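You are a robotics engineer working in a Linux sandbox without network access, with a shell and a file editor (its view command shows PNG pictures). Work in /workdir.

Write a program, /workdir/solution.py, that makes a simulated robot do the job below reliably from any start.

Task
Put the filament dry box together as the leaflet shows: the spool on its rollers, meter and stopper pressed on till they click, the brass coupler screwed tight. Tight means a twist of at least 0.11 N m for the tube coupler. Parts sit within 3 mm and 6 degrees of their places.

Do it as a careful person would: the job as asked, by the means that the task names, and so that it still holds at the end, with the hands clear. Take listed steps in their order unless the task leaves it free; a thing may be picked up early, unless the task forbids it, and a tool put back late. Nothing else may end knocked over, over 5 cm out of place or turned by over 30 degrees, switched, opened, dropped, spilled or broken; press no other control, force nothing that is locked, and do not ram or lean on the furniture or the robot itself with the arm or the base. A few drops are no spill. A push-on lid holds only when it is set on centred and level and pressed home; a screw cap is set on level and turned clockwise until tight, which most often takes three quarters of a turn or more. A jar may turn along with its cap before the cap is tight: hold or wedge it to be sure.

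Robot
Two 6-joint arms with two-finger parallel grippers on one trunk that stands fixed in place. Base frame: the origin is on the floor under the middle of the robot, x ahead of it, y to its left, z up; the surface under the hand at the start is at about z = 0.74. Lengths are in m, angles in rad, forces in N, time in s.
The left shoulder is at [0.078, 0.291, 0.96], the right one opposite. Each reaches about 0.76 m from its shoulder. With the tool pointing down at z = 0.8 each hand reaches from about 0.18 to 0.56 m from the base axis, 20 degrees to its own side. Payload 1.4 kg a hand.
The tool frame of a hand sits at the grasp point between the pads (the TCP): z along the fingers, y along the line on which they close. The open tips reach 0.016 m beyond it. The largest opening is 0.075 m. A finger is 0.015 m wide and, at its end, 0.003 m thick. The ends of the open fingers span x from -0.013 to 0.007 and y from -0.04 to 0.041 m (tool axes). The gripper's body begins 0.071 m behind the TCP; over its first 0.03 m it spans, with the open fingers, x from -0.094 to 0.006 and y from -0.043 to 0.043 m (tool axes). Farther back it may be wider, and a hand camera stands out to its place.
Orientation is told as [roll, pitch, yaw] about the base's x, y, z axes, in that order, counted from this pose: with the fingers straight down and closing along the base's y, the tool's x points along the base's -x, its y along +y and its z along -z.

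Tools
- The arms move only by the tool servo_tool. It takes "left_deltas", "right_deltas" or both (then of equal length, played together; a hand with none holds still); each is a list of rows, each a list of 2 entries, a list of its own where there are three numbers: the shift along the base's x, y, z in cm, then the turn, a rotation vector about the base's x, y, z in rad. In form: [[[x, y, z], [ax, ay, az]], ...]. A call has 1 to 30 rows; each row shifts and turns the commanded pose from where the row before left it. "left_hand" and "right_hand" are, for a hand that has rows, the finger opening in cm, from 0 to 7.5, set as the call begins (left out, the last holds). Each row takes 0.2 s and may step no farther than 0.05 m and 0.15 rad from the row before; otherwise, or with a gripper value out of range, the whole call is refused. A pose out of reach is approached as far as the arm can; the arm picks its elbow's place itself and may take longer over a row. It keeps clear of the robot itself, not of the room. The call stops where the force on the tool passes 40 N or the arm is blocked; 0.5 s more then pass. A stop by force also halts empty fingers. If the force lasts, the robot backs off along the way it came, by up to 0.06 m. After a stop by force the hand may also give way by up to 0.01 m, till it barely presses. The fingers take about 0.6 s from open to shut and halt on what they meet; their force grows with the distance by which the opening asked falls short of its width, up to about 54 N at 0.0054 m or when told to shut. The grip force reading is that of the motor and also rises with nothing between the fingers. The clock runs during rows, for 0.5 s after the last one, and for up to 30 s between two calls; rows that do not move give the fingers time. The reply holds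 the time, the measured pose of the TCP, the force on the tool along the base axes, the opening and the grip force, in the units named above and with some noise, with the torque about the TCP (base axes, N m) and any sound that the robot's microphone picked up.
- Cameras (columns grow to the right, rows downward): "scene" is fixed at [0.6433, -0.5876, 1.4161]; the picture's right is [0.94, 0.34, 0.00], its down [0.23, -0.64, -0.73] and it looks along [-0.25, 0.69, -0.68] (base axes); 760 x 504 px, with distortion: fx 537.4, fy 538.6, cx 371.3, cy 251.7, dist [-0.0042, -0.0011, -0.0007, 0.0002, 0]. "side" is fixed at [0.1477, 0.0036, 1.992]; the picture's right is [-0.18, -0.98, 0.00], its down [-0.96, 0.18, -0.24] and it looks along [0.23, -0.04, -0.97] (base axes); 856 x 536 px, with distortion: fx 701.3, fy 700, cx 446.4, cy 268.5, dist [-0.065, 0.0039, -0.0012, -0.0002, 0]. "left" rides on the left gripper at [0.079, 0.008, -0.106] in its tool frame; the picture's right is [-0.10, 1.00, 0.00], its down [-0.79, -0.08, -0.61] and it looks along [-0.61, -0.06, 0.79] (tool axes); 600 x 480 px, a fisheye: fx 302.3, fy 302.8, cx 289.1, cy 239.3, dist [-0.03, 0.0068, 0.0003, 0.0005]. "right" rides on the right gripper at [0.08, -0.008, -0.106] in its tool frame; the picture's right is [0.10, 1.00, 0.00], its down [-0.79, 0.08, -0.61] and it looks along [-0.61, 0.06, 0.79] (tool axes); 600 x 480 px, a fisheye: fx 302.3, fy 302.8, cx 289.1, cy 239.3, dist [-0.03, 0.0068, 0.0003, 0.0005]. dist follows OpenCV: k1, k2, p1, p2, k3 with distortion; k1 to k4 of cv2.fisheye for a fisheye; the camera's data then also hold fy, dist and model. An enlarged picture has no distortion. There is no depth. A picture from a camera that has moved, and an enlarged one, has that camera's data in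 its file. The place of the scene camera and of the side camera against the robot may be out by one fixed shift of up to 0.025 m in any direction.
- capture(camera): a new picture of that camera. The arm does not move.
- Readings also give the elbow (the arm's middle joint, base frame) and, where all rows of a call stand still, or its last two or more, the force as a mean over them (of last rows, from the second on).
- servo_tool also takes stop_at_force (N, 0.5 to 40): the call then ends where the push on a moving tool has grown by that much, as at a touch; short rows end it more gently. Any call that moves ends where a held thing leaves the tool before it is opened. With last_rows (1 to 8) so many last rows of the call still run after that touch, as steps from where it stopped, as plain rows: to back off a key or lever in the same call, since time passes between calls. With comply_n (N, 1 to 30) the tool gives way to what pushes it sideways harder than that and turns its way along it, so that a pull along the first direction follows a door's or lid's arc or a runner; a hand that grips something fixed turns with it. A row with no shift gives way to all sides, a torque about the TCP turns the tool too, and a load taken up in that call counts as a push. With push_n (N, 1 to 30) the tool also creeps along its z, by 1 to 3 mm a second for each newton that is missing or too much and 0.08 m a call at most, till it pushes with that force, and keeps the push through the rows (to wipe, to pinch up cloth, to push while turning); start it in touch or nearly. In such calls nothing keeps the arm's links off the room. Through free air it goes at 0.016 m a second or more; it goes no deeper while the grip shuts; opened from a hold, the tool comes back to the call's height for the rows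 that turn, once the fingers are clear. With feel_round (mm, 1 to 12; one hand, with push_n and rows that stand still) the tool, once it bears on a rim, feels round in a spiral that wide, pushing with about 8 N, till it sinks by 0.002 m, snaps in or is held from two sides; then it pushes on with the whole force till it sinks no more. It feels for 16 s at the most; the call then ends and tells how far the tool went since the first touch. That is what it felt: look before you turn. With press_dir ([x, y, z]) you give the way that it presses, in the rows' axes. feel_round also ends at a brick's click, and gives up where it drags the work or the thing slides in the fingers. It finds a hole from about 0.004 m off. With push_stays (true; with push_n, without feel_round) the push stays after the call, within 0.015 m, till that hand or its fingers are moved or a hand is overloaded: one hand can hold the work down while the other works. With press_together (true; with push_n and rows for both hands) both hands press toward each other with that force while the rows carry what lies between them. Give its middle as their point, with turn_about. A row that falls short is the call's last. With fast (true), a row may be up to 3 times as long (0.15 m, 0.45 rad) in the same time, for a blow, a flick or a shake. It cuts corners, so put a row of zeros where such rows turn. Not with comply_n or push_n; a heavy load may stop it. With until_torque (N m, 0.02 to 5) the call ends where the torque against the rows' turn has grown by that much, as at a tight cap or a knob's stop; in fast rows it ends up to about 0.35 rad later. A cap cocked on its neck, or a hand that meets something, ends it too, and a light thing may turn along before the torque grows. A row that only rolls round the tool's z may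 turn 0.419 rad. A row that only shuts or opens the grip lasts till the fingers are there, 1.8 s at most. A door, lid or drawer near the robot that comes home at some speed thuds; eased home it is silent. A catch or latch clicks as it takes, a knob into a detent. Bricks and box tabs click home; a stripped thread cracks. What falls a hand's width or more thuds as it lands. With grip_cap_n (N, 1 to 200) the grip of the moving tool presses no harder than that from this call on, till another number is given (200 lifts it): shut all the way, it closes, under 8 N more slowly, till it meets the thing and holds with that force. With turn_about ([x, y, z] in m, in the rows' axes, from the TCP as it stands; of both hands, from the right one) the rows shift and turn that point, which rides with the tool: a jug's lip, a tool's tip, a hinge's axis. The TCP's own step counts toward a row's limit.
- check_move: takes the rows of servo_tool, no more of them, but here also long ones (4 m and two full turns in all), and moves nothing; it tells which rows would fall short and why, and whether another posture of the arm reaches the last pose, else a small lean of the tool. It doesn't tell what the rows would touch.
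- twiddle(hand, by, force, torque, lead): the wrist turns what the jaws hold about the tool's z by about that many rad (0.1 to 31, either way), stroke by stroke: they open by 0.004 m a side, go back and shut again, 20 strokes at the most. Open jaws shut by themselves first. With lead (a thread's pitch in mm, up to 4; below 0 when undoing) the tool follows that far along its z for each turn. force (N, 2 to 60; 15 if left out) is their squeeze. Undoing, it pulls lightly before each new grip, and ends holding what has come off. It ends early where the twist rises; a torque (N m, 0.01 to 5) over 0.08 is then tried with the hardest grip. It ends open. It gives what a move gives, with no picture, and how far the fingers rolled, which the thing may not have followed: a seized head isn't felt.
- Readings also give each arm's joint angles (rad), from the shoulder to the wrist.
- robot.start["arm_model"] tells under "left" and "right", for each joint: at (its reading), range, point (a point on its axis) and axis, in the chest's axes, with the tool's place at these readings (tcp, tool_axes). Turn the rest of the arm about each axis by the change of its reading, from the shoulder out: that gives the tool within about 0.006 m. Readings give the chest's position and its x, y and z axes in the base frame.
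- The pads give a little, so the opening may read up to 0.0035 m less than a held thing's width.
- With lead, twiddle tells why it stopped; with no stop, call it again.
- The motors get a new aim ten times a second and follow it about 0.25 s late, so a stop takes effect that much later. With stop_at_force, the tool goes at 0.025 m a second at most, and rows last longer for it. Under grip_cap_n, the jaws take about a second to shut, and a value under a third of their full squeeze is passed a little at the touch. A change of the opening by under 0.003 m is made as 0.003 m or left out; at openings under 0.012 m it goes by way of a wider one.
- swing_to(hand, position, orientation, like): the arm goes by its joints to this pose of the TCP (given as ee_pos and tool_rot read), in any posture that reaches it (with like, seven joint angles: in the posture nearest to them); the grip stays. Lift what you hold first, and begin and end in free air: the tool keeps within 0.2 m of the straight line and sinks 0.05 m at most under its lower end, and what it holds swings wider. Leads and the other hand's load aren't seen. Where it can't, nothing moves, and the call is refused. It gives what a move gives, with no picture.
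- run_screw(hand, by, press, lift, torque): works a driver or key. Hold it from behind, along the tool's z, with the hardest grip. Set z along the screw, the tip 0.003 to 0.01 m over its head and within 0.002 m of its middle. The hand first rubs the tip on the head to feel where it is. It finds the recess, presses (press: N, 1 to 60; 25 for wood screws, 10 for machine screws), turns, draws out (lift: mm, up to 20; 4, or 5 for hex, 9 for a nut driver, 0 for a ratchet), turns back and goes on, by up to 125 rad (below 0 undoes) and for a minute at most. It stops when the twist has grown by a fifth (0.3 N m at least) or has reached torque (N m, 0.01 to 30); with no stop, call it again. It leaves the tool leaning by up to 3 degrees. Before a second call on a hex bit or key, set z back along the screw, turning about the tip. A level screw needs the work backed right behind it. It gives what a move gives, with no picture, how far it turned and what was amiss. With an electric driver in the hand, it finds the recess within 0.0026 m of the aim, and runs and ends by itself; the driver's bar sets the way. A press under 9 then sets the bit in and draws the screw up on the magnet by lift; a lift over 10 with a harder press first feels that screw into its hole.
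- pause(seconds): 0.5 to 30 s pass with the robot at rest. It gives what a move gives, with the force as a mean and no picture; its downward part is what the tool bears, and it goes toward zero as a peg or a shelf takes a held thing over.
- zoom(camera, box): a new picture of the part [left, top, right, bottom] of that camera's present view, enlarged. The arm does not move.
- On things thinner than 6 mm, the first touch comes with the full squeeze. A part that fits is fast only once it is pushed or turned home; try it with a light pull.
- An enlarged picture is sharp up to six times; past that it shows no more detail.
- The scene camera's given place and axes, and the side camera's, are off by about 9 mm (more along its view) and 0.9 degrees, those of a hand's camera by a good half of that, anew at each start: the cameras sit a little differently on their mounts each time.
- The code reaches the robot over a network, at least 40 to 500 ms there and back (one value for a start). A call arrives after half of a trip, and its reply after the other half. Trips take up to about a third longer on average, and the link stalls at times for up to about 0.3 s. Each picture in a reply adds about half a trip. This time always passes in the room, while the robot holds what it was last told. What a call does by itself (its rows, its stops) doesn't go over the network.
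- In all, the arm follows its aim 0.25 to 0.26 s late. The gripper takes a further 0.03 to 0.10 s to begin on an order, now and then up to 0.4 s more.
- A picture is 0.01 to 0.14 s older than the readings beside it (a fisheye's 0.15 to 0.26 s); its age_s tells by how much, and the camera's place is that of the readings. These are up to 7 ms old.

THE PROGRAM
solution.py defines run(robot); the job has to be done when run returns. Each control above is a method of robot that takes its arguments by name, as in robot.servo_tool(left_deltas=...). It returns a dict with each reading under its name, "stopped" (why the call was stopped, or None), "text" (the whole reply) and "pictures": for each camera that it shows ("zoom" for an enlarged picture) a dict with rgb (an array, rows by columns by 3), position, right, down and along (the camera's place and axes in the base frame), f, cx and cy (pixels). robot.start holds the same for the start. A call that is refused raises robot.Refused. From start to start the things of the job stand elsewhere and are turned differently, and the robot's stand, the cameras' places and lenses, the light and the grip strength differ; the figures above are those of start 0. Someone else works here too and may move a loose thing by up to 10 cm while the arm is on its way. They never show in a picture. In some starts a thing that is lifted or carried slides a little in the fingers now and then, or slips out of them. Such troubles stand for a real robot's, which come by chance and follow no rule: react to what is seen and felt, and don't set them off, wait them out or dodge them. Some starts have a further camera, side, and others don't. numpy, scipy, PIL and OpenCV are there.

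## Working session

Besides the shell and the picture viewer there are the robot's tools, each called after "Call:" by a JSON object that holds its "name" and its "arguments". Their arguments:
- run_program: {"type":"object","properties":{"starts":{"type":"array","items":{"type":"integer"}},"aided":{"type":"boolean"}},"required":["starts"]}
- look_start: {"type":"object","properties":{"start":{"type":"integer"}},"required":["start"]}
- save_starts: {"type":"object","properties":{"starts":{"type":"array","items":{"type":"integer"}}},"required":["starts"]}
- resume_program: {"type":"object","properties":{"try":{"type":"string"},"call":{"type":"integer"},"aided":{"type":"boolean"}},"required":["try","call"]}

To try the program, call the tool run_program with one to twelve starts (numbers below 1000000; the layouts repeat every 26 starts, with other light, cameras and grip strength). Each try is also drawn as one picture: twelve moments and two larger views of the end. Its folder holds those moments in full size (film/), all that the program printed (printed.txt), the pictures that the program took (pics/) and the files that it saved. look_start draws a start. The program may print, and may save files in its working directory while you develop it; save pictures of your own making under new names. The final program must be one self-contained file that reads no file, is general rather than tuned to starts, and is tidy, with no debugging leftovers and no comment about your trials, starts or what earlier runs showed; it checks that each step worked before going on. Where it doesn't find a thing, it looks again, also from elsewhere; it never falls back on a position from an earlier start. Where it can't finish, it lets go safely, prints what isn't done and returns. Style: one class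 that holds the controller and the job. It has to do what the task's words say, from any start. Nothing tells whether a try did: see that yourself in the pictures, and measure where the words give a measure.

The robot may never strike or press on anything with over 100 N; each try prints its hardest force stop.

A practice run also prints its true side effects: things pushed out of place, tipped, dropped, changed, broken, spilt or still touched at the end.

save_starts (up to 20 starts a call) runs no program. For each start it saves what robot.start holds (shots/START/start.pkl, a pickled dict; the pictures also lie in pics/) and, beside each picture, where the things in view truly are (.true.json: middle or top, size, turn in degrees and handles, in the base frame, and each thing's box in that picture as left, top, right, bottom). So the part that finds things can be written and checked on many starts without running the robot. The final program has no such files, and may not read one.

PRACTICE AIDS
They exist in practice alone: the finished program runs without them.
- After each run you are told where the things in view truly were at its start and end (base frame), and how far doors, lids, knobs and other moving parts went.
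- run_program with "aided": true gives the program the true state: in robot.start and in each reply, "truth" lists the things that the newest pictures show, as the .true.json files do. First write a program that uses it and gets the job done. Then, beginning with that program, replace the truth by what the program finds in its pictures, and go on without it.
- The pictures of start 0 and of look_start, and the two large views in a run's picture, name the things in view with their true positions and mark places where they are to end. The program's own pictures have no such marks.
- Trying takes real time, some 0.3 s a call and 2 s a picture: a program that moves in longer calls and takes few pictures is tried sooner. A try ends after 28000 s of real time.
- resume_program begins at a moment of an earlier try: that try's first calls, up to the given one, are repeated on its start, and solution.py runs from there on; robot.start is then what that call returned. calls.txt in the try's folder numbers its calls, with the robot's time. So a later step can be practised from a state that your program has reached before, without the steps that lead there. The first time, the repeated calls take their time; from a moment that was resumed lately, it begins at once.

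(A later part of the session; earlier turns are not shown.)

```bash
cd /workdir; cat src/e_kinds*; cat src/j_job*
```

```text
# ---------------------------------------------------------------- what is known of each kind of thing

def attitudes(tilts, yaws, axis=Y):
    """Ways to lie: each a tilt with the yaws that it may have, all in degrees."""
    return [(spin(axis * tilt * DEG), yaws) for tilt in tilts]


def filling(solid):
    """Balls (x, y, z, radius) that fill a box or drum."""
    radius = np.clip(solid.half.min() / 2, min(solid.half.min(), 5 * MM), 20 * MM)
    inner = solid.half - radius
    points = block(*(np.linspace(-half, half, int(np.ceil(half / radius / 0.9)) + 1) for half in inner))
    if solid.round:
        points[:, :2] *= np.minimum(1, inner[0] / np.maximum(length(points[:, :2]), 1e-9))[:, None]
    return np.c_[carry(solid.frame, points), np.full(len(points), radius)]


def kind(name, paints, voxel, rests, solids, core=None):
    """paints: the colours it is searched by; voxel: the search's grain in mm; rests: how it may lie;
    solids: the room it takes up; core: points where nothing else can be, to be given if it is hollow."""
    balls, model = np.concatenate([filling(solid) for solid in solids]), SHAPES[name]
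    core = np.random.default_rng(0).choice(balls[:, :3], 30) if core is None else core
    return Record(name=name, shape=model, paints=paints, voxel=voxel * MM, rests=rests, solids=solids, balls=balls,
                  core=core, size=length(model.high - model.low))


HALF_TURN, FULL_TURN, FLAT = range(0, 180, 15), range(0, 360, 15), attitudes([0], [0])
HOOD = [upright_box((-99, 99), (-44, 44), (0, 143)), upright_box((-22, 22), (-7, 7), (140, 167)),
        upright_drum(24.3, (140, 149.3), (-62, 0)), upright_drum(5, (140, 151), (46, -22)), upright_drum(5, (140, 151), (76, 16))]
HOOD_CORE = block((-90, -30, 30, 90), (-42, 42), (3, 141)) * MM
KINDS = {k.name: k for k in (
    kind("base", ["teal"], 10, attitudes([0], range(0, 180, 9)),
         [upright_box((-102, 102), (-48, 48), (0, 7)), upright_box((-95, 95), (31, 40), (0, 29)),
          upright_box((-95, 95), (-40, -31), (0, 29)), upright_box((62, 94), (-31, 31), (0, 24)),
          upright_box((-94, -62), (-31, 31), (0, 24))]),
    kind("loaded base", ["teal", "purple"], 10, attitudes([0], range(0, 180, 9)), [upright_box((-102, 102), (-48, 48), (0, 139))]),
    kind("hood", ["teal"], 10, attitudes([0], range(0, 360, 9)), HOOD, HOOD_CORE),
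    kind("fallen hood", ["green"], 10, attitudes(range(0, 105, 8), range(0, 360, 9), X) + attitudes([10, 20, 30], range(0, 360, 9)),
         HOOD, HOOD_CORE),
    kind("leaflet", ["paper"], 10, attitudes([0], range(-40, 41, 4)),
         [box(pose(turn(Y * LEAFLET_SLANT), (0.078, 0, 0.127)), (0.005, 0.21, 0.15)), upright_box((60, 230), (-210, 210), (0, 100))]),
    kind("basket", ["paper"], 10, attitudes([0], range(0, 180, 9)),
         [upright_box((-149, 149), (-119, 119), (0, 63)), upright_box((-115, 115), (-80, 80), (0, 100))]),
    kind("board", ["lit grey", "pale"], 10, attitudes([0], range(0, 360, 3)),
         [upright_box((-285, 285), (-150, 150), (0, 6)), upright_box((147, 243), (-110, -42), (0, 8.5)),
          upright_box((147, 243), (-110, -101), (0, 18)), upright_box((147, 243), (-51, -42), (0, 18)),
          upright_box((156, 244), (50, 110), (0, 12)), upright_box((156, 172), (50, 110), (0, 21)),
          upright_box((228, 244), (50, 110), (0, 21)),
          upright_box((-580, -315), (-135, 135), (0, 36))]),      # the folded shirts beside it, less what they give
    kind("spool", ["purple", "lit card"], 7, attitudes([90], HALF_TURN) + attitudes([70, 52, 35], FULL_TURN) + FLAT,
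         [upright_drum(60, (-22, 22))]),
    kind("cartridge", ["lit grey", "lit granule"], 4,
         attitudes([0, 90], HALF_TURN) + attitudes([30, 62], FULL_TURN) + attitudes([90], HALF_TURN, X),
         [upright_box((-11, 11), (-25, 25), (-29, 29))]),
    kind("roller", ["lit white"], 4, attitudes([90], HALF_TURN) + FLAT,
         [upright_drum(8, (-36.5, 36.5)), upright_drum(10.5, (24, 29.6)), upright_drum(10.5, (-29.6, -24))]),
    kind("meter", ["black", "lit display"], 4, attitudes([0], range(0, 180, 20)), [upright_drum(20.5, (-8, 8))]),
    kind("stopper", ["red"], 4, FLAT + attitudes([90], range(0, 360, 30)), [upright_drum(8.5, (-7.7, 7.7))]),
    kind("coupler", ["lit brass", "blue"], 4, FLAT + attitudes([100], range(0, 360, 30)) + attitudes([180], [0]),
         [upright_drum(11, (-9, 3)), upright_drum(7, (0, 9))]),
)}

PAD = np.array([1, 0, 10.5]) * MM        # where the pads bear on a small thing, in the tool frame


def grips(*families):
    """Tool poses in a part's frame. Each family is (point between the pads in mm, closing axis, the fingers'
    direction, pitches about the closing axis in degrees, width in mm, cost)."""
    tools, widths, costs = [], [], []
    for point, closing, fingers, pitches, width, cost in families:
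        upright = pose(np.c_[np.cross(closing, fingers), closing, fingers], np.array(point) * MM)
        tools += [upright @ spin(Y * pitch * DEG) @ shift(-PAD) for pitch in pitches]
        widths += [width * MM] * len(pitches)
        costs += [cost] * len(pitches)
    return Record(tools=np.array(tools), widths=np.array(widths), costs=np.array(costs, float))


# Poses of the shut hand that put the lowest edge of its fingertips on the origin, from above.
TIPS = np.array([0.6, 0, 16]) * MM
POKES = np.array([spin(Z * yaw * DEG) @ spin(Y * (180 + pitch) * DEG) @ shift(X * np.sign(pitch) * 4 * MM - TIPS)
                  for yaw in range(0, 360, 15) for pitch in range(-45, 36, 10)])


def pinches(level, closing, pitches, width):
    """Families of grips on a round part from above. The fingertips reach down to a level of the part, in mm,
    and stay clear of the table if it lies on its side."""
    families = []
    for pitch in pitches:
        cos, sin = np.cos(pitch * DEG), np.sin(pitch * DEG)
        back = np.sign(sin) * max(0, 5.5 * abs(sin) + 6 * abs(cos) + 2.7 - width / 2)
        families.append((np.cross(closing, Z) * back + Z * (level + 5.5 * cos + 5 * abs(sin)), closing, -Z, [pitch], width, 0))
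    return families


def pick_ups(width, height):
    """Families of further grips that only serve to take a small drum that lies on its side or upside down."""
    return ([((1.5, 0, 0), side * Y, -X, range(-50, 51, 10), width, 0.3) for side in (-1, 1)]
            + [((1.5, 0, 0), side * Z, -X, [0], height, 0.3) for side in (-1, 1)]
            + [(point * [-1, 1, -1], Y, Z, *rest) for point, _, _, *rest in pinches(-3, Y, (-50, -40, 20, 30), width)])


def handling(name, squeeze, weight, rim, looks, leeway, turns, stands, grips):
    """squeeze and weight in N; rim: the height over its seat at which a part that is off centre lands, and looks: those
    at which it is lined up, in mm; leeway: how far aside, up (mm) and turned (degrees) it may seem when it is seated;
    turns: its symmetries; stands: the attitudes in which it may be put aside."""
    vars(KINDS[name]).update(squeeze=squeeze, weight=weight, rim=rim * MM, looks=np.array(looks) * MM,
                             leeway=np.multiply(leeway, [MM, MM, DEG]), turns=np.array(turns), stands=stands, grips=grips)


def yawed(step, span=180, attitude=np.eye(4)):
    return [each @ attitude for each in spins(Z, np.arange(0, span, step) * DEG)]


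ON_SIDE, ROUND = spin(Y * np.pi / 2), yawed(10, 360)
ROUND_BOTH_WAYS = ROUND + yawed(10, 360, spin(X * np.pi))
ANY_WAY_DOWN = [np.eye(4)] + yawed(90, 360, ON_SIDE) + yawed(180, 360, spin(X * 110 * DEG))      # the last drop on their side
SLIGHT, STEEP = range(-40, 41, 10), range(-70, 71, 10)
handling("roller", 20, 0.2, 17.5, (36, 24), (4, 4, 6), ROUND_BOTH_WAYS, yawed(45, 180, ON_SIDE),
         grips(*[((1, 0, z), Y, -X, STEEP, 16, abs(z) / 40) for z in (-10, 0, 10)],
               ((9.5, 0, 0), Z, -X, [0], 59.2, 3)))      # by its end faces, above the pins
handling("cartridge", 20, 0.4, 16.5, (35, 23), (4, 5, 6), [np.eye(4)] + [spin(axis * np.pi) for axis in (X, Y, Z)],
         yawed(45) + yawed(45, 180, ON_SIDE),
         grips(*[((0, 0, z), X, -Z, STEEP, 22, cost) for z, cost in ((12, 0), (19, 0.3))],
               *[((0, 0, z), Y, -Z, STEEP, 50, cost) for z, cost in ((12, 0.15), (19, 0.45))],
               ((0, 0, 0), Y, -X, SLIGHT, 50, 0.3)))
handling("spool", 30, 3.0, 4.5, (40, 26, 11), (2.8, 3.5, 3.5), ROUND_BOTH_WAYS, yawed(30, 180, ON_SIDE),
         grips(*[((r, 0, 0), Z, -X, range(-45, 46, 15), 44, cost) for r, cost in ((33, 0), (45, 0.5))],
               *[((36.5, side * aside, 14), side * X, -Z, [pitch], 47.5, 2)      # by the hub's hole and the rim
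                 for side in (-1, 1) for pitch, aside in ((-40, -4), (-30, -1), (-20, 2), (-10, 4), (0, 6))]))
handling("hood", 50, 2.5, 21.5, (146, 136, 75, 40, 28), (4, 4, 2.5), [np.eye(4)], yawed(45, 360),
         grips(*[((0, 0, 153), axis * s, -Z, range(-50, 51, 5), width, cost)
                 for axis, width, cost in ((X, 44, 0), (Y, 14, 1)) for s in (-1, 1)],
               *[((0, 0, 157), X * s, -Z, range(-90, -50, 10), 44, 1) for s in (-1, 1)],
               *[((end * 97.5, 0, depth), X * s, Z, [pitch], 2.5, 3)      # by an end wall, when it lies on its side
                 for end in (-1, 1) for s in (-1, 1) for pitch, depth in ((-30, 18), (-45, 18), (-53, 15), (-60, 12))]))
handling("meter", 25, 0.2, 6.3, (25, 13), (4, 3.8, 5), [np.eye(4)], yawed(60, 360),
         grips(*[family for each in ROUND for family in pinches(0.5, each[:3, 0], SLIGHT, 41)]))
handling("stopper", 25, 0.05, 8.2, (27, 15), (4, 4.5, 10), ROUND, ANY_WAY_DOWN,
         grips(*pinches(-2.7, Y, STEEP, 17), *pick_ups(17, 15.4)))
handling("coupler", 20, 0.2, 9, (28, 16), (4, 7, 10), ROUND, ANY_WAY_DOWN,
         grips(*pinches(-4.5, Y, STEEP, 21.6), *pick_ups(21.6, 18)))


def seats(*places, attitude=np.eye(4)):
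    return [shift(np.array(place) * MM) @ attitude for place in places]


# Where each kind of part belongs: the thing that carries it, and its poses in that thing's frame.
SEATS = {
    "roller": ("base", seats((-36, 0, 22), (36, 0, 22), attitude=spin(X * np.pi / 2))),
    "cartridge": ("base", seats((-78, 0, 36.5), (78, 0, 36.5))),
    "spool": ("base", seats((0, 0, 79), attitude=spin(X * np.pi / 2))),
    "hood": ("base", seats((0, 0, 7.5)) + seats((0, 0, 7.5), attitude=spin(Z * np.pi))),
    "stopper": ("hood", seats((46, -22, 150))),
    "meter": ("hood", seats((-62, 0, 151))),
    "coupler": ("hood", seats((76, 16, 152))),
}

PARTS = ("roller 1", "roller 2", "cartridge 1", "cartridge 2", "spool", "hood", "stopper", "meter", "coupler")
SEARCH_ORDER = ("leaflet", "spool", "basket", "meter", "stopper", "coupler", *PARTS[:4], "board")
STEPS = (PARTS[:4], PARTS[2:5], PARTS[5:])      # parts that are checked together
PRESSED = ("stopper", "meter")
SMALL = ("stopper", "coupler")
FASTENED = (*PRESSED, "coupler")
PRESSING = (9, 15, 21, 26, 31, 35, 39)    # N
SCREW_STEP = 2.8 * DEG
RISING = 0.14                             # N m, the most twist that the joints' friction shows by itself
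RESISTING = ((0.33, 1), (0.27, 2), (0.2, 8))      # twists that end a stroke when they are read so many steps running
AT_ONCE = 12                              # steps within which a tight coupler resists
MOST_TURNS = 7                            # a coupler that turns on for longer has not caught its thread
HARD, BEARING = 50, 4.5                   # N, the grip and the push while screwing

FURNITURE = [upright_box((-1000, 2000), (-2000, 2000), (0, 740)), *BODY]
UNSEEN = [upright_box((150, 1000), (-1000, 1000), (700, 920)), upright_box((590, 1000), (-1000, 1000), (700, 1020))]
WORK_AREA = np.array([[0.16, -0.72], [0.76, 0.46]])

    # ------------------------------------------------------------ the job

    def free_seats(self, thing):
        """The part's carrier, and the poses of those seats on it that no other part has taken."""
        name, seats = SEATS[thing.kind.name]
        carrier = self.things[name]
        taken = [other.pose[:3, 3] for other in self.things.values() if other.kind is thing.kind and other.carrier and other is not thing]
        return carrier, [seat for seat in carrier.pose @ seats if all(length(seat[:3, 3] - place) > 0.02 for place in taken)]

    def misfit(self, thing):
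        """How far a part is from the nearest of its free seats: aside, up or down, and turned."""
        poses = np.concatenate([seat @ thing.kind.turns for seat in self.free_seats(thing)[1]])
        centre = thing.kind.shape.centre
        offsets = carry_each(poses, centre[None])[:, 0] - carry(thing.pose, centre)
        angles = length(turn_of(poses @ inverse(thing.pose)))
        if len(thing.kind.turns) >= len(ROUND):
            angles = np.arccos(np.clip(poses[:, :3, 2] @ thing.pose[:3, 2], -1, 1))
        misfits = np.c_[length(offsets[:, :2]), np.abs(offsets[:, 2]), angles]
        return misfits[(misfits / thing.kind.leeway).max(1).argmin()]

    def is_seated(self, thing):
        """Whether a part seems to be in a seat; one that was so before is given more leeway."""
        return (self.misfit(thing) < thing.kind.leeway * (2 if thing.carrier else 1)).all()

    def judge(self, arm, thing):
        """From a picture of a part and its carrier together: "seated", "amiss" or "unseen"."""
        carrier, view = self.free_seats(thing)[0], self.close_up(arm, thing, 0.045)
        self.track(carrier, view)
        if not self.refit(thing, view):
            return "unseen"
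        if thing.name == "hood":
            self.orient(thing, [view])
        if not self.is_seated(thing):
            return "amiss"
        thing.carrier = carrier
        return "seated"

    def inspect(self, parts):
        """Judge some parts from above, from a second place those that don't seem seated, and note what is to be done.

        Where a bound part seems amiss, it is the carrier that is looked for anew.
        """
        carrier, verdicts = self.free_seats(parts[-1])[0], {}
        model = carrier.kind.shape
        outline = carry(carrier.pose, block(*np.c_[model.low, model.high][:2], (model.high[2],)))
        for arm in self.nearest_first(carrier.pose):
            tops = [[*thing.pose[:2, 3], carry(thing.pose, thing.kind.shape.corners)[:, 2].max() + 0.005] for thing in parts]
            with contextlib.suppress(NoWay):
                self.choose(arm)
                self.vantage(arm, np.r_[tops, outline], np.ones(len(parts) + len(outline)), (0.2, 0.33))
                if self.track(carrier, self.close_up(arm, carrier)):
                    verdicts.update({thing.name: self.judge(arm, thing) for thing in parts})
            parts = [thing for thing in parts if verdicts.get(thing.name) != "seated"]
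            if not parts:
                return
        for thing in parts:
            if verdicts.get(thing.name) == "unseen":
                self.lost.append(thing)
            elif not verdicts or is_bound(thing):
                self.lost.append(carrier)
            else:
                unseat(thing)

    def leave(self, arm, thing):
        """Take the hand off a part in its seat, and see how it lies."""
        self.release(arm)
        if self.judge(arm, thing) != "seated":
            self.inspect([thing])

    def insert(self, arm, carrier, seat):
        """Put the held part into its seat."""
        thing, kind = arm.held, arm.held.kind
        seat = inverse(carrier.pose) @ self.pose_for(arm, [carrier.pose @ seat], "seat")
        self.travel(arm, joints_for(arm, self.over(arm, carrier.pose @ seat, kind.looks[0])))
        for height in kind.looks[1:]:
            self.compare(arm, carrier, seat)
            arm.engaged = True
            self.glide(arm, self.over(arm, carrier.pose @ seat, height), 0.007)
        aim = seat
        for misses in range(5):
            self.dip(arm, carrier, aim)
            self.lower(arm, carrier.pose @ aim)
            self.compare(arm, carrier, seat)
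            if self.entered(thing):
                return
            if misses:
                aim = inverse(carrier.pose) @ shift(self.error_of_sight(arm, carrier.pose @ seat)) @ carrier.pose @ seat
            self.glide(arm, self.over(arm, carrier.pose @ aim, kind.looks[-1] + 0.003), 0.006)
        raise self.missing(carrier, f"doesn't take the {thing.name}")

    def error_of_sight(self, arm, seat):
        """How far along the line of sight a part is misjudged that rests on its seat's rim, by the height that it seems to have."""
        ray = unit(arm.held.pose[:3, 3] - (true_tool(arm) @ arm.mount)[:3, 3])
        return ray * np.clip((self.height_over(arm, seat) - arm.held.kind.rim) * ray[2] / (ray[2] ** 2 + 0.05), -3.5 * MM, 3.5 * MM)

    def entered(self, thing):
        """Whether a held part is so far in its seat that it can't miss it."""
        return (self.misfit(thing) < np.maximum(thing.kind.leeway, [5 * MM, min(0.6 * thing.kind.rim, 6.5 * MM), 10 * DEG])).all()

    def best_poke(self, thing):
        """The arm and the pose of the shut hand, from a part's top, in which pressing on it bends the arm least."""
        tools, options = shift(top_of(thing)) @ POKES, []
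        for arm in self.arms:
            costs = self.effort(arm, tools, np.zeros(len(tools)), self.obstacles(thing), 0.005)
            for k in np.flatnonzero(np.isfinite(costs)):
                joints = joints_for(arm, tools[k])
                aim = joints + self.give(arm, joints, TIPS, -Z * PRESSING[-1])
                cost = costs[k] + 40 * length(between(tools[k], true_tool(arm, aim))[:3]) + 20 * max(0, 0.05 - joint_room(aim))
                options.append(Record(arm=arm, poke=POKES[k], cost=cost))
        if not options:
            raise NoWay(f"no hand gets at the {thing.name} to press it")
        return cheapest(options)

    def press(self, thing):
        """Press a seated part home with the shut fingertips."""
        best = self.best_poke(thing)
        arm = best.arm
        self.choose(arm)
        self.travel(arm, joints_for(arm, shift(top_of(thing)) @ best.poke @ shift(-Z * STANDOFF)), 0)
        if self.judge(arm, thing) != "seated":
            return self.inspect([thing])
        arm.engaged, touch = True, shift(top_of(thing)) @ best.poke
        self.glide(arm, shift(Z * 0.007) @ touch, 0.008)
        self.settle(arm, shift(Z * 0.006) @ touch, TIPS, (1.2 * MM, 2.5 * MM, 0.05), 4)
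        self.glide(arm, shift(-Z * 0.002) @ touch, 0.003, fine=True, free=False)
        self.bear_down(arm)
        thing.fast = "snap" in self.heard
        arm.mishaps += [arm.joints] * (not thing.fast)
        self.leave(arm, thing)

    def stroke(self, arm):
        """The tool's poses, step by step, that turn the held coupler clockwise as far as there is room, also to draw back."""
        axis = shift(arm.held.pose[:3, 3])
        tools = axis @ spins(Z, -np.arange(0, 4, SCREW_STEP)) @ inverse(axis) @ true_tool(arm)
        path, drawn_back = joints_for(arm, np.array([tools, tools @ shift(-Z * 0.8 * STANDOFF)]))
        free = np.minimum(joint_room(path), joint_room(drawn_back))[1:] > 0.02
        free &= np.abs(np.diff(path, axis=0)).max(1) < 2.5 * SCREW_STEP
        free[free] = arm_clearance(arm, path[1:][free], hand_balls(arm.width + SPARE / 2), self.obstacles()) > -0.003
        return tools[1:1 + np.append(free, False).argmin()]

    def screw(self, arm):
        """Turn the held coupler, bearing on it lightly, till it resists or the wrist is at its end; returns whether it is tight.

        It goes step by step where the twist is not known to be low, so that the box isn't turned along.
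        An arm can bind in a long stroke, so the coupler counts as tight only if it resists a fresh grip at once.
        """
        thing, arm.load, twists = arm.held, -BEARING, []
        self.grip(arm, 0, grip_cap_n=HARD)
        tools, done, sunk = self.stroke(arm), 0, 0.0
        while done < len(tools):
            before, steps = true_tool(arm), 1 if done < 4 or max(twists[-2:]) > RISING else 5
            sunk = min(sunk, before[2, 3] - tools[0, 2, 3])
            path = joints_for(arm, shift(Z * sunk) @ tools[done:done + steps])
            if joint_room(path).min() < 0:
                break
            self.drive(arm, path, free=False)
            done += steps
            thing.turned -= between(before, true_tool(arm))[5] / (2 * np.pi)
            twists.append(arm.torque[2])
            if any(len(twists) >= running and min(twists[-running:]) > twist for twist, running in RESISTING):
                return done <= AT_ONCE
        return False

    def advance(self, thing):
        """Make the next move toward a part's being home."""
        if thing.carrier and thing.name in PRESSED:
            return self.press(thing)
        if thing.name in SMALL and abs(thing.pose[2, 2]) < 0.7:
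            self.study(thing)
        plan, self.heard = self.plan(thing), ""
        arm = plan.arm
        self.grasp(plan)
        if plan.carrier is self.board:
            self.lift(arm)
            return self.put_aside(arm, self.pose_for(arm, [self.board.pose @ plan.seat], "take"))
        if thing.carrier is None:
            self.lift(arm)
            self.insert(arm, plan.carrier, plan.seat)
        if thing.name == "coupler":
            thing.carrier = plan.carrier
            thing.fast = self.screw(arm)
        self.leave(arm, thing)
        if thing.turned > MOST_TURNS and not thing.fast:
            unseat(thing)

    def free_hands(self):
        """Let go of a part that is in its seat; put any other aside, or else back where it was taken."""
        for arm in self.arms:
            thing = arm.held
            if thing is None:
                if arm.engaged:
                    self.release(arm)
            elif thing.carrier or self.entered(thing):
                self.leave(arm, thing)
            else:
                if arm.engaged:
                    self.lift(arm)
                with contextlib.suppress(NoWay):
                    self.put_aside(arm, self.pose_for(arm, self.places_aside(thing), "take"))
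                if arm.held is not None:
                    self.put_aside(arm, self.grounded(thing, arm.origin @ arm.grasp))

    def clear_up(self):
        """Get the hands free and find what is lost."""
        self.free_hands()
        for name in dict.fromkeys(thing.name for thing in self.lost):
            thing = self.things[name]
            self.find(thing)
            self.lost = [other for other in self.lost if other is not thing]
            if name in PARTS and (self.misfit(thing)[:2] < 0.015).all():
                self.inspect([thing])
            else:
                unseat(thing)

    @contextlib.contextmanager
    def trying(self):
        """Go on after a trouble or a reckoning that has no result, and remember the postures in which the hands had it."""
        try:
            yield
        except (Trouble, ValueError) as trouble:
            print(f"Trying again: {trouble}.")
            for arm in self.arms:
                arm.mishaps += [arm.joints] * arm.engaged

    def install(self, thing):
        """Work on a part till it is home; a stroke that gets the coupler on doesn't count as an attempt."""
        attempts = 0
        while self.lost or not is_home(thing):
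            if attempts == ATTEMPTS:
                raise Trouble(f"the {thing.name} could not be fitted")
            turned = thing.turned
            with self.trying():
                self.clear_up()
                if not self.lost and not is_home(thing):
                    self.advance(thing)
            attempts += thing.turned < turned + 0.04

    def assemble(self):
        """Find the kit and take the leaflet's steps in their order, checking the parts of each before they are covered."""
        for _ in range(3):
            with self.trying():
                self.free_hands()
                self.survey()
                break
        else:
            raise Trouble("the kit was not found")
        for names in STEPS:
            parts = [self.things[name] for name in names]
            for _ in range(4):
                for thing in parts:
                    self.install(thing)
                with self.trying():
                    self.free_hands()
                    self.inspect(parts)
                    if not self.lost and all(map(is_home, parts)):
                        break
            if not all(map(is_home, parts)):
                raise Trouble("a part doesn't stay in its seat")

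    def withdraw(self):
        """Leave nothing in the hands, and take them clear."""
        with contextlib.suppress(Trouble):
            self.free_hands()
        for arm in self.arms:
            with contextlib.suppress(Trouble):
                if arm.held is not None:
                    self.lower(arm, shift(Z * (TABLE - arm.held.pose[2, 3])) @ arm.held.pose)
                    self.release(arm)
            with contextlib.suppress(Trouble):
                self.park(arm)

    def run(self):
        try:
            self.assemble()
        except Trouble as trouble:
            print(f"Giving up: {trouble}.")
        self.withdraw()
        undone = [name for name in PARTS if name not in self.things or not is_home(self.things[name])]
        print("Not done: " + ", ".join(undone) + "." if undone else "The dry box is put together.")


def run(robot):
    DryBoxJob(robot).run()
```

```bash
cd /workdir; cat src/i_hands*
```

```text
    # ------------------------------------------------------------ choosing a grasp

    def effort(self, arm, tools, openings, solids, rise, margin=0.06):
        """Cost of each tool pose for coming in along the fingers and for lifting from there; inf where it can't be.

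        Postures like those in which something has gone wrong cost more.
        """
        stops = [tools, tools @ shift(-Z * 0.02), tools @ shift(-Z * STANDOFF), shift(Z * rise / 2) @ tools, shift(Z * rise) @ tools]
        joints = joints_for(arm, np.array(stops))
        rooms, gap = joint_room(joints), np.full(len(tools), -1.0)
        for opening in np.unique(openings):
            chosen = (rooms.min(0) > margin) & (openings == opening) & (tools[:, 2, 2] < 0.1)
            if chosen.any():
                gaps = arm_clearance(arm, joints[:, chosen].reshape(-1, 6), hand_balls(opening), solids)
                gap[chosen] = gaps.reshape(len(stops), -1).min(0)
        cost = np.full(len(tools), np.inf)
        good = gap > (margin - 0.06) / 15
        eyes, spots = (stops[2][good] @ arm.mount)[:, :3, 3], tools[good, :3, 3]
        blind = 0.8 * ~in_sight(eyes, spots + Z * 0.015, solids) + 3 * ~in_sight(eyes, spots - Z * 0.02, BODY)
        tilt = np.arccos(np.clip(-tools[good, 2, 2], -1, 1))
        cost[good] = (tilt ** 2 + 10 * np.maximum(tilt - 0.88, 0) + 2 * tools[good, 2, 1] ** 2 + blind
                      + 4 * np.maximum(0.25 - rooms[0, good], 0) + 5 * np.maximum(0.16 - rooms.min(0)[good], 0)
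                      + 120 * np.maximum(0.006 - gap[good], 0) + np.maximum(1.2 - joints[0, good, 2], 0)
                      + sum(np.exp(-length((joints[0, good] - mishap) / 0.4) ** 2) for mishap in arm.mishaps))
        return cost

    def best_turns(self, arm, thing, frames, grips, stage, solids, margin=0.06):
        """For each grip, the least cost of having a part so in one of some frames, and the pose that has it.

        stage is "take", "seat" or "screw". Screwing costs less where the hand can turn on for long.
        """
        poses = np.concatenate([frame @ thing.kind.turns for frame in frames])
        tools = poses[None] @ grips.tools[:, None]
        openings = np.minimum(grips.widths + SPARE / (2 if stage == "seat" else 1), OPEN)
        rise = {"seat": thing.kind.looks[0], "screw": 0.005}.get(stage, max(LIFT, self.depth_in_seat(thing, frames[0])))
        costs = self.effort(arm, tools.reshape(-1, 4, 4), np.repeat(openings, len(poses)), solids, rise, margin)
        costs = costs.reshape(tools.shape[:2])
        if stage == "screw":
            steps = np.cumprod([np.isfinite(np.roll(costs, k, 1)) for k in range(1, STROKE + 1)], 0).sum(0)
            costs = np.where(steps > 1, costs + STROKE / np.maximum(steps, 1), np.inf)
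        return costs.min(1), poses[costs.argmin(1)]

    def depth_in_seat(self, thing, frame):
        """How far a part in some pose has to go up to be clear of its seat."""
        offsets = [(frame - seat)[:3, 3] for seat in self.free_seats(thing)[1]]
        return max([0] + [thing.kind.looks[0] - offset[2] for offset in offsets if length(offset[:2]) < 0.04 and offset[2] > -0.03])

    def access(self, thing, frames, stage):
        """For each arm and each grip of a part, the cost of having it so in one of some frames, and the best pose."""
        both = [self.best_turns(arm, thing, frames, thing.kind.grips, stage, self.obstacles(thing)) for arm in self.arms]
        return Record(costs=np.array([costs for costs, _ in both]) + thing.kind.grips.costs / 2, poses=[poses for _, poses in both])

    def grounded(self, thing, frame=None):
        """A thing's pose, or another one for it, raised if it would reach into what it lies on."""
        frame = thing.pose if frame is None else frame
        corners = carry(frame, thing.kind.shape.corners)
        return shift(Z * np.clip(np.max(np.where(self.on_board(corners), BOARD, TABLE) - corners[:, 2]), 0, 0.008)) @ frame

    def on_board(self, points, border=0.002):
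        return (np.abs(carry(inverse(self.board.pose), points)[..., :2]) < self.board.kind.solids[0].half[:2] - border).all(-1)

    def joined(self, thing, taking, setting, carrier):
        """The cheapest way to take a part and to set it down with one grip."""
        costs = taking.costs + setting.costs
        arm, k = np.unravel_index(costs.argmin(), costs.shape)
        return Record(thing=thing, arm=self.arms[arm], cost=costs[arm, k], width=thing.kind.grips.widths[k], carrier=carrier,
                      grip=inverse(self.grounded(thing)) @ taking.poses[arm][k] @ thing.kind.grips.tools[k],
                      seat=inverse(carrier.pose) @ setting.poses[arm][k])

    def places_aside(self, thing, *avoided, targets=HANDY):
        """Poses in which a part can stand on bare places of the board, near some targets but away from some things."""
        spots = carry(self.board.pose, block(np.arange(-0.27, 0.28, 0.015), np.arange(-0.135, 0.14, 0.015), (0.006,)))
        solids = self.obstacles(thing)[len(FURNITURE) + len(self.unseen) + 1:]
        apart = np.min([length(spots - other.pose[:3, 3]) for other in (self.things["base"], *avoided)], 0)
        places, nearly_upright = [], thing.pose[2, 2] > np.cos(18 * DEG)
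        as_it_lies = yawed(45, 360, pose(thing.pose[:3, :3])) if nearly_upright and targets is ALL_OVER else []
        for rest in thing.kind.stands + as_it_lies:
            rest = shift(-Z * carry(rest, thing.kind.shape.corners)[:, 2].min()) @ rest
            centres, radii = carry(rest, thing.kind.balls[:, :3]), thing.kind.balls[:, 3]
            outline, low = spots[:, None] + centres * [1, 1, 0] + Z * 0.008, centres[:, 2] - radii < 0.01
            room = np.min([(distance_to(solid, outline) - radii).min(1) for solid in solids], 0)
            usable = (room > 0.015) & self.on_board(outline[:, low], radii[low, None] + 0.004).all(1)
            for target in targets:
                merit = np.minimum(room, 0.06) + 0.5 * np.minimum(apart, 0.17) - 0.1 * len(targets) * length(spots[:, :2] - target)
                place = shift(spots[np.where(usable, merit, -9).argmax()]) @ rest
                if usable.any() and not any(np.allclose(place, other, atol=0.04) for other in places):
                    places.append(place)
        return places

    def handy_seats(self, thing):
        """The free seats of a part; the hood's only the way round in which the coupler will be easy enough to turn."""
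        seats, coupler, costs = self.free_seats(thing)[1], self.things["coupler"], []
        if thing.name != "hood":
            return seats
        for seat in seats:
            with self.supposing({"hood": seat}):
                costs.append(self.access(coupler, self.free_seats(coupler)[1], "screw").costs.min())
        return [seat for seat, cost in zip(seats, costs) if cost <= max(min(costs) + 0.2, HARD_TO_TURN)]

    def own_move(self, thing, targets=HANDY):
        """The cheapest way to start a part toward its seat: straight there, or to a place where it can be grasped anew."""
        carrier = self.free_seats(thing)[0]
        taking, seating = self.access(thing, [self.grounded(thing)], "take"), self.access(thing, self.handy_seats(thing), "seat")
        plans = [self.joined(thing, taking, seating, carrier)]
        if plans[0].cost > 1.5 * DETOUR and np.isfinite(taking.costs.min() + seating.costs.min()):
            stages = [self.access(thing, [place], "take") for place in self.places_aside(thing, targets=targets)
                      if length(between(place, thing.pose) * np.repeat([1, 0.1], 3)) > 0.03]
            onward = [(stage.costs + seating.costs).min() + DETOUR for stage in stages]
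            for stage, cost in zip(stages, onward):
                plans.append(self.joined(thing, taking, stage, self.board))
                plans[-1].cost += min(cost, *((stage.costs + other.costs).min() + DETOUR + rest for other, rest in zip(stages, onward)))
        return cheapest(plans)

    @contextlib.contextmanager
    def supposing(self, poses):
        """Plan as if some things had other poses, given by their names."""
        real = {name: self.things[name].pose for name in poses}
        for name in poses:
            self.things[name].pose = poses[name]
        try:
            yield
        finally:
            for name in poses:
                self.things[name].pose = real[name]

    def cost_if(self, thing, poses):
        with self.supposing(poses):
            return self.own_move(thing).cost

    def making_way(self, other, thing, poses):
        """The move of a loose part to the place where it best lets a part be fitted, with some poses supposed by then."""
        taking = self.access(other, [self.grounded(other)], "take")
        places = self.places_aside(other, thing, other) if np.isfinite(taking.costs.min()) else []
        plans = sorted((self.joined(other, taking, self.access(other, [place], "take"), self.board) for place in places),
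                       key=lambda plan: plan.cost)[:8]
        for plan in plans:
            if np.isfinite(plan.cost):
                plan.cost += self.cost_if(thing, {**poses, other.name: self.board.pose @ plan.seat})
        return cheapest(plans)

    def clearing(self, thing):
        """A move that takes one of one or two loose parts out of the way of another."""
        ends = [frame[:2, 3] for frame in (thing.pose, *self.free_seats(thing)[1])]
        near = [other for other in self.things.values() if other is not thing and other.kind.name in SEATS and other.carrier is None
                and length(ends - other.pose[:2, 3]).min() < 0.15 + other.kind.size / 2]
        for count in (1, 2):
            plans = []
            for group in itertools.combinations(near, count):
                gone = {other.name: shift(-Z) @ other.pose for other in group}
                if np.isfinite(self.cost_if(thing, gone)):
                    plans += [self.making_way(other, thing, gone) for other in group]
            if np.isfinite(cheapest(plans).cost):
                break
        return cheapest(plans)

    def fetching(self):
        """A move that takes a small part out from behind the base, if the finished box would be badly in its way."""
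        finished = {name: self.free_seats(self.things[name])[1][0] for name in PARTS if name not in FASTENED}
        hood_seats = self.handy_seats(self.things["hood"])
        for thing in (self.things[name] for name in FASTENED):
            later = min(self.cost_if(thing, {**finished, "hood": seat}) for seat in hood_seats)
            if later > DETOUR:
                plan = self.making_way(thing, thing, finished)
                if plan.cost + DETOUR / 2 < later:
                    return plan
        return cheapest([])

    def plan(self, thing):
        """The next move that brings a part nearer to being home."""
        if thing.carrier:
            gripping = self.access(thing, [thing.pose], "screw")
            ways = [lambda: self.joined(thing, gripping, gripping, thing.carrier)]
        else:
            ways = [self.fetching] * (thing.name not in FASTENED)
            ways += [lambda: self.own_move(thing), lambda: self.clearing(thing), lambda: self.own_move(thing, ALL_OVER)]
        for way in ways:
            plan = way()
            if np.isfinite(plan.cost):
                return plan
        raise self.missing(thing, "can't be grasped as it seems to lie")

    # ------------------------------------------------------------ taking and setting down

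    def grasp(self, plan):
        """Shut the fingers on a part as planned."""
        arm, thing = plan.arm, plan.thing
        self.choose(arm)
        self.travel(arm, joints_for(arm, self.grounded(thing) @ plan.grip @ shift(-Z * STANDOFF)), min(plan.width + SPARE, OPEN))
        if not self.examine(arm, thing):
            raise Trouble(f"the {thing.name} lies otherwise than it seemed")
        arm.engaged = True
        self.glide(arm, thing.pose @ plan.grip @ shift(-Z * 0.022))
        self.settle(arm, thing.pose @ plan.grip @ shift(-Z * 0.022), within=(2 * MM, 4 * MM, 0.04), tries=3)
        self.glide(arm, thing.pose @ plan.grip, 0.006, fine=True)
        self.refit(thing, self.close_up(arm, thing), (0.0015, 0.03))
        self.settle(arm, thing.pose @ plan.grip, within=(1.8 * MM, 1.5 * MM, 0.05), tries=5)
        self.clasp(arm, thing, plan.width, plan.grip)

    def lift(self, arm):
        depth = self.depth_in_seat(arm.held, arm.held.pose)
        self.back_off(arm, Z * (depth if depth > 0.005 else LIFT))
        arm.engaged = False
        self.check_hold(arm)

    def clasp(self, arm, thing, width, grip):
        """Shut the fingers on a part: the pads centre it and turn it square to their faces."""
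        self.grip(arm, 0, grip_cap_n=thing.kind.squeeze)
        if abs(arm.opening - width + MM) > 4 * MM:
            raise self.missing(thing, "was missed by the fingers")
        seen, planned = inverse(true_tool(arm)) @ thing.pose, inverse(grip)
        square = pose(swing(seen[:3, :3] @ planned[1, :3], Y)) @ shift(-PAD) @ seen
        arm.held, arm.width, arm.load, arm.origin = thing, arm.opening, thing.kind.weight, true_tool(arm)
        arm.grasp = shift(PAD + Y * (planned[1, 3] - square[1, 3])) @ square

    def check_hold(self, arm):
        """See how the part sits in the fingers now: it can slide between the pads and swivel on them, a heavy one far."""
        thing = arm.held
        view = self.close_up(arm, thing)
        tool = true_tool(arm, view.joints)
        for swivel in (0, *FAR_SWIVELS * (thing.kind.weight > 1)):
            grasp, lever = shift(PAD) @ spin(Y * swivel) @ shift(-PAD) @ arm.grasp, np.eye(6)
            lever[:3, 3:] = np.cross(np.eye(3), grasp[:3, 3] - PAD).T
            motions = (np.kron(np.eye(2), tool[:3, :3]) @ lever)[:, [0, 2, 1, 3, 4, 5]]
            slides = np.r_[np.outer([0, 0.005, 0.01, 0.015], -motions[2, :2]), 0.004 * ring(6)]
            steps = np.c_[slides, [0] * 4 + [0.15, -0.15] * 3] @ motions[:, [0, 1, 4]].T
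            found = self.best_fit(thing, view, tool @ grasp, motions * [0.0015, 0.0015, 0.0005, 0.01, 0.03, 0.015],
                                  motions * [0.003, 0.003, 0.0005, 0.015, 0.1, 0.02], steps, 3, PLAIN)
            if found.support >= (1.5 * SURE if swivel else SURE):
                arm.grasp, thing.pose = inverse(tool) @ found.pose, found.pose
                return

    def pose_for(self, arm, frames, stage):
        """Of some frames and their like, the one that the held part can best be brought to; aside it may be askew."""
        for swivel in [0] * bool(frames) + [-ASKEW, ASKEW] * (bool(frames) and stage == "take"):
            tool = inverse(arm.grasp) @ shift(PAD) @ spin(Y * swivel) @ shift(-PAD)
            held = Record(tools=tool[None], widths=np.array([arm.width]))
            costs, poses = self.best_turns(arm, arm.held, frames, held, stage, self.obstacles(), 0.012)
            if np.isfinite(costs[0]):
                return self.grounded(arm.held, poses[0] @ tool @ arm.grasp)
        raise NoWay(f"the {arm.held.name} can't be set down from this grasp")

    @staticmethod
    def over(arm, frame, height):
        """The tool's pose that holds its part at a height over a frame."""
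        return shift(Z * height) @ frame @ inverse(arm.grasp)

    def compare(self, arm, carrier, seat):
        """Look at the held part and at its seat."""
        self.check_hold(arm)
        view = self.look_at(arm, (carrier.pose @ seat)[:3, 3], 0.05 + arm.held.kind.size / 3)
        if not self.track(carrier, view) and not arm.engaged:
            raise self.missing(carrier)

    @staticmethod
    def foot_of(arm):
        """The middle of the held part's lowest level, in the tool frame."""
        thing = arm.held
        middle = carry(thing.pose, thing.kind.shape.centre)
        return carry(inverse(true_tool(arm)), np.r_[middle[:2], carry(thing.pose, thing.kind.shape.corners)[:, 2].min()])

    def height_over(self, arm, frame):
        return arm.held.pose[2, 3] - frame[2, 3]

    def dip(self, arm, carrier, seat):
        """Line the held part up just over its seat's rim till the pictures show it so, and take it just under the rim.

        That last move is made by the shoulder alone, which keeps it on course.
        """
        rim = arm.held.kind.rim
        for tolerance in np.array([0.7, 0.9, 0.9, 1.1, 1.3, 1.5]) * MM:
            self.compare(arm, carrier, seat)
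            foot = self.foot_of(arm)
            fall = tool_slopes(arm, arm.joints, carry(true_tool(arm), foot))[:3, 1]
            hover = shift(fall / fall[2] * HOVER) @ self.over(arm, carrier.pose @ seat, rim)
            if not self.settle(arm, hover, foot, (tolerance, 2.5 * MM, 0.04), 5, fall):
                break
        step = (rim - 0.003 - self.height_over(arm, carrier.pose @ seat)) / fall[2]
        self.drive(arm, arm.joints + np.outer([0.5, 1], np.eye(6)[1] * step), fine=True, free=False)

    def lower(self, arm, frame, beyond=0.004):
        """Let the held part down toward a frame in short steps, till it is there or bears on something."""
        withheld = 0
        while withheld < np.clip(self.height_over(arm, frame), 0.003, 0.006):
            before = self.height_over(arm, frame)
            step = min(0.006, before + beyond)
            if step < 0.003:
                break
            with contextlib.suppress(NoWay):
                self.glide(arm, self.over(arm, frame, before - step), 0.0031, fine=True, free=False)
            withheld = max(0, withheld + 0.8 * step - before + self.height_over(arm, frame))

    def bear_down(self, arm):
        """Press straight down with the fingertips, harder and harder, till something snaps in."""
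        start, lead = true_tool(arm), np.zeros(6)
        for force in PRESSING:
            if "snap" in self.heard:
                break
            sunk = (carry(true_tool(arm), TIPS) - carry(start, TIPS)) * Z
            joints = joints_for(arm, shift(sunk) @ start)
            lead = lead + 0.5 * (joints - arm.joints)
            goal = joints + lead + self.give(arm, joints, TIPS, -Z * force)
            with contextlib.suppress(Bump):
                self.send(arm, [*strides(arm.command, goal, 0.002 * force), goal, goal])

    def release(self, arm, spare=SPARE / 2):
        """Let go without a jolt, and draw the hand back."""
        arm.load = 0.0
        self.relax(arm)
        arm.held, arm.engaged = None, False
        self.grip(arm, arm.opening + spare)
        self.back_off(arm, -true_tool(arm)[:3, 2] * STANDOFF)

    def back_off(self, arm, step):
        """Shift the tool by as much of a step as the arm can."""
        for share in (1, 0.75, 0.5, 0.25):
            with contextlib.suppress(NoWay):
                return self.glide(arm, shift(step * share) @ true_tool(arm), 0.006)

    def put_aside(self, arm, place):
        """Stand the held part on a place."""
        thing = arm.held
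        self.travel(arm, joints_for(arm, self.over(arm, place, max(LIFT, self.depth_in_seat(thing, place)))))
        self.check_hold(arm)
        self.glide(arm, self.over(arm, place, 0.008), 0.006)
        self.lower(arm, place, 0.01)
        self.release(arm, SPARE)
        self.examine(arm, thing)
```

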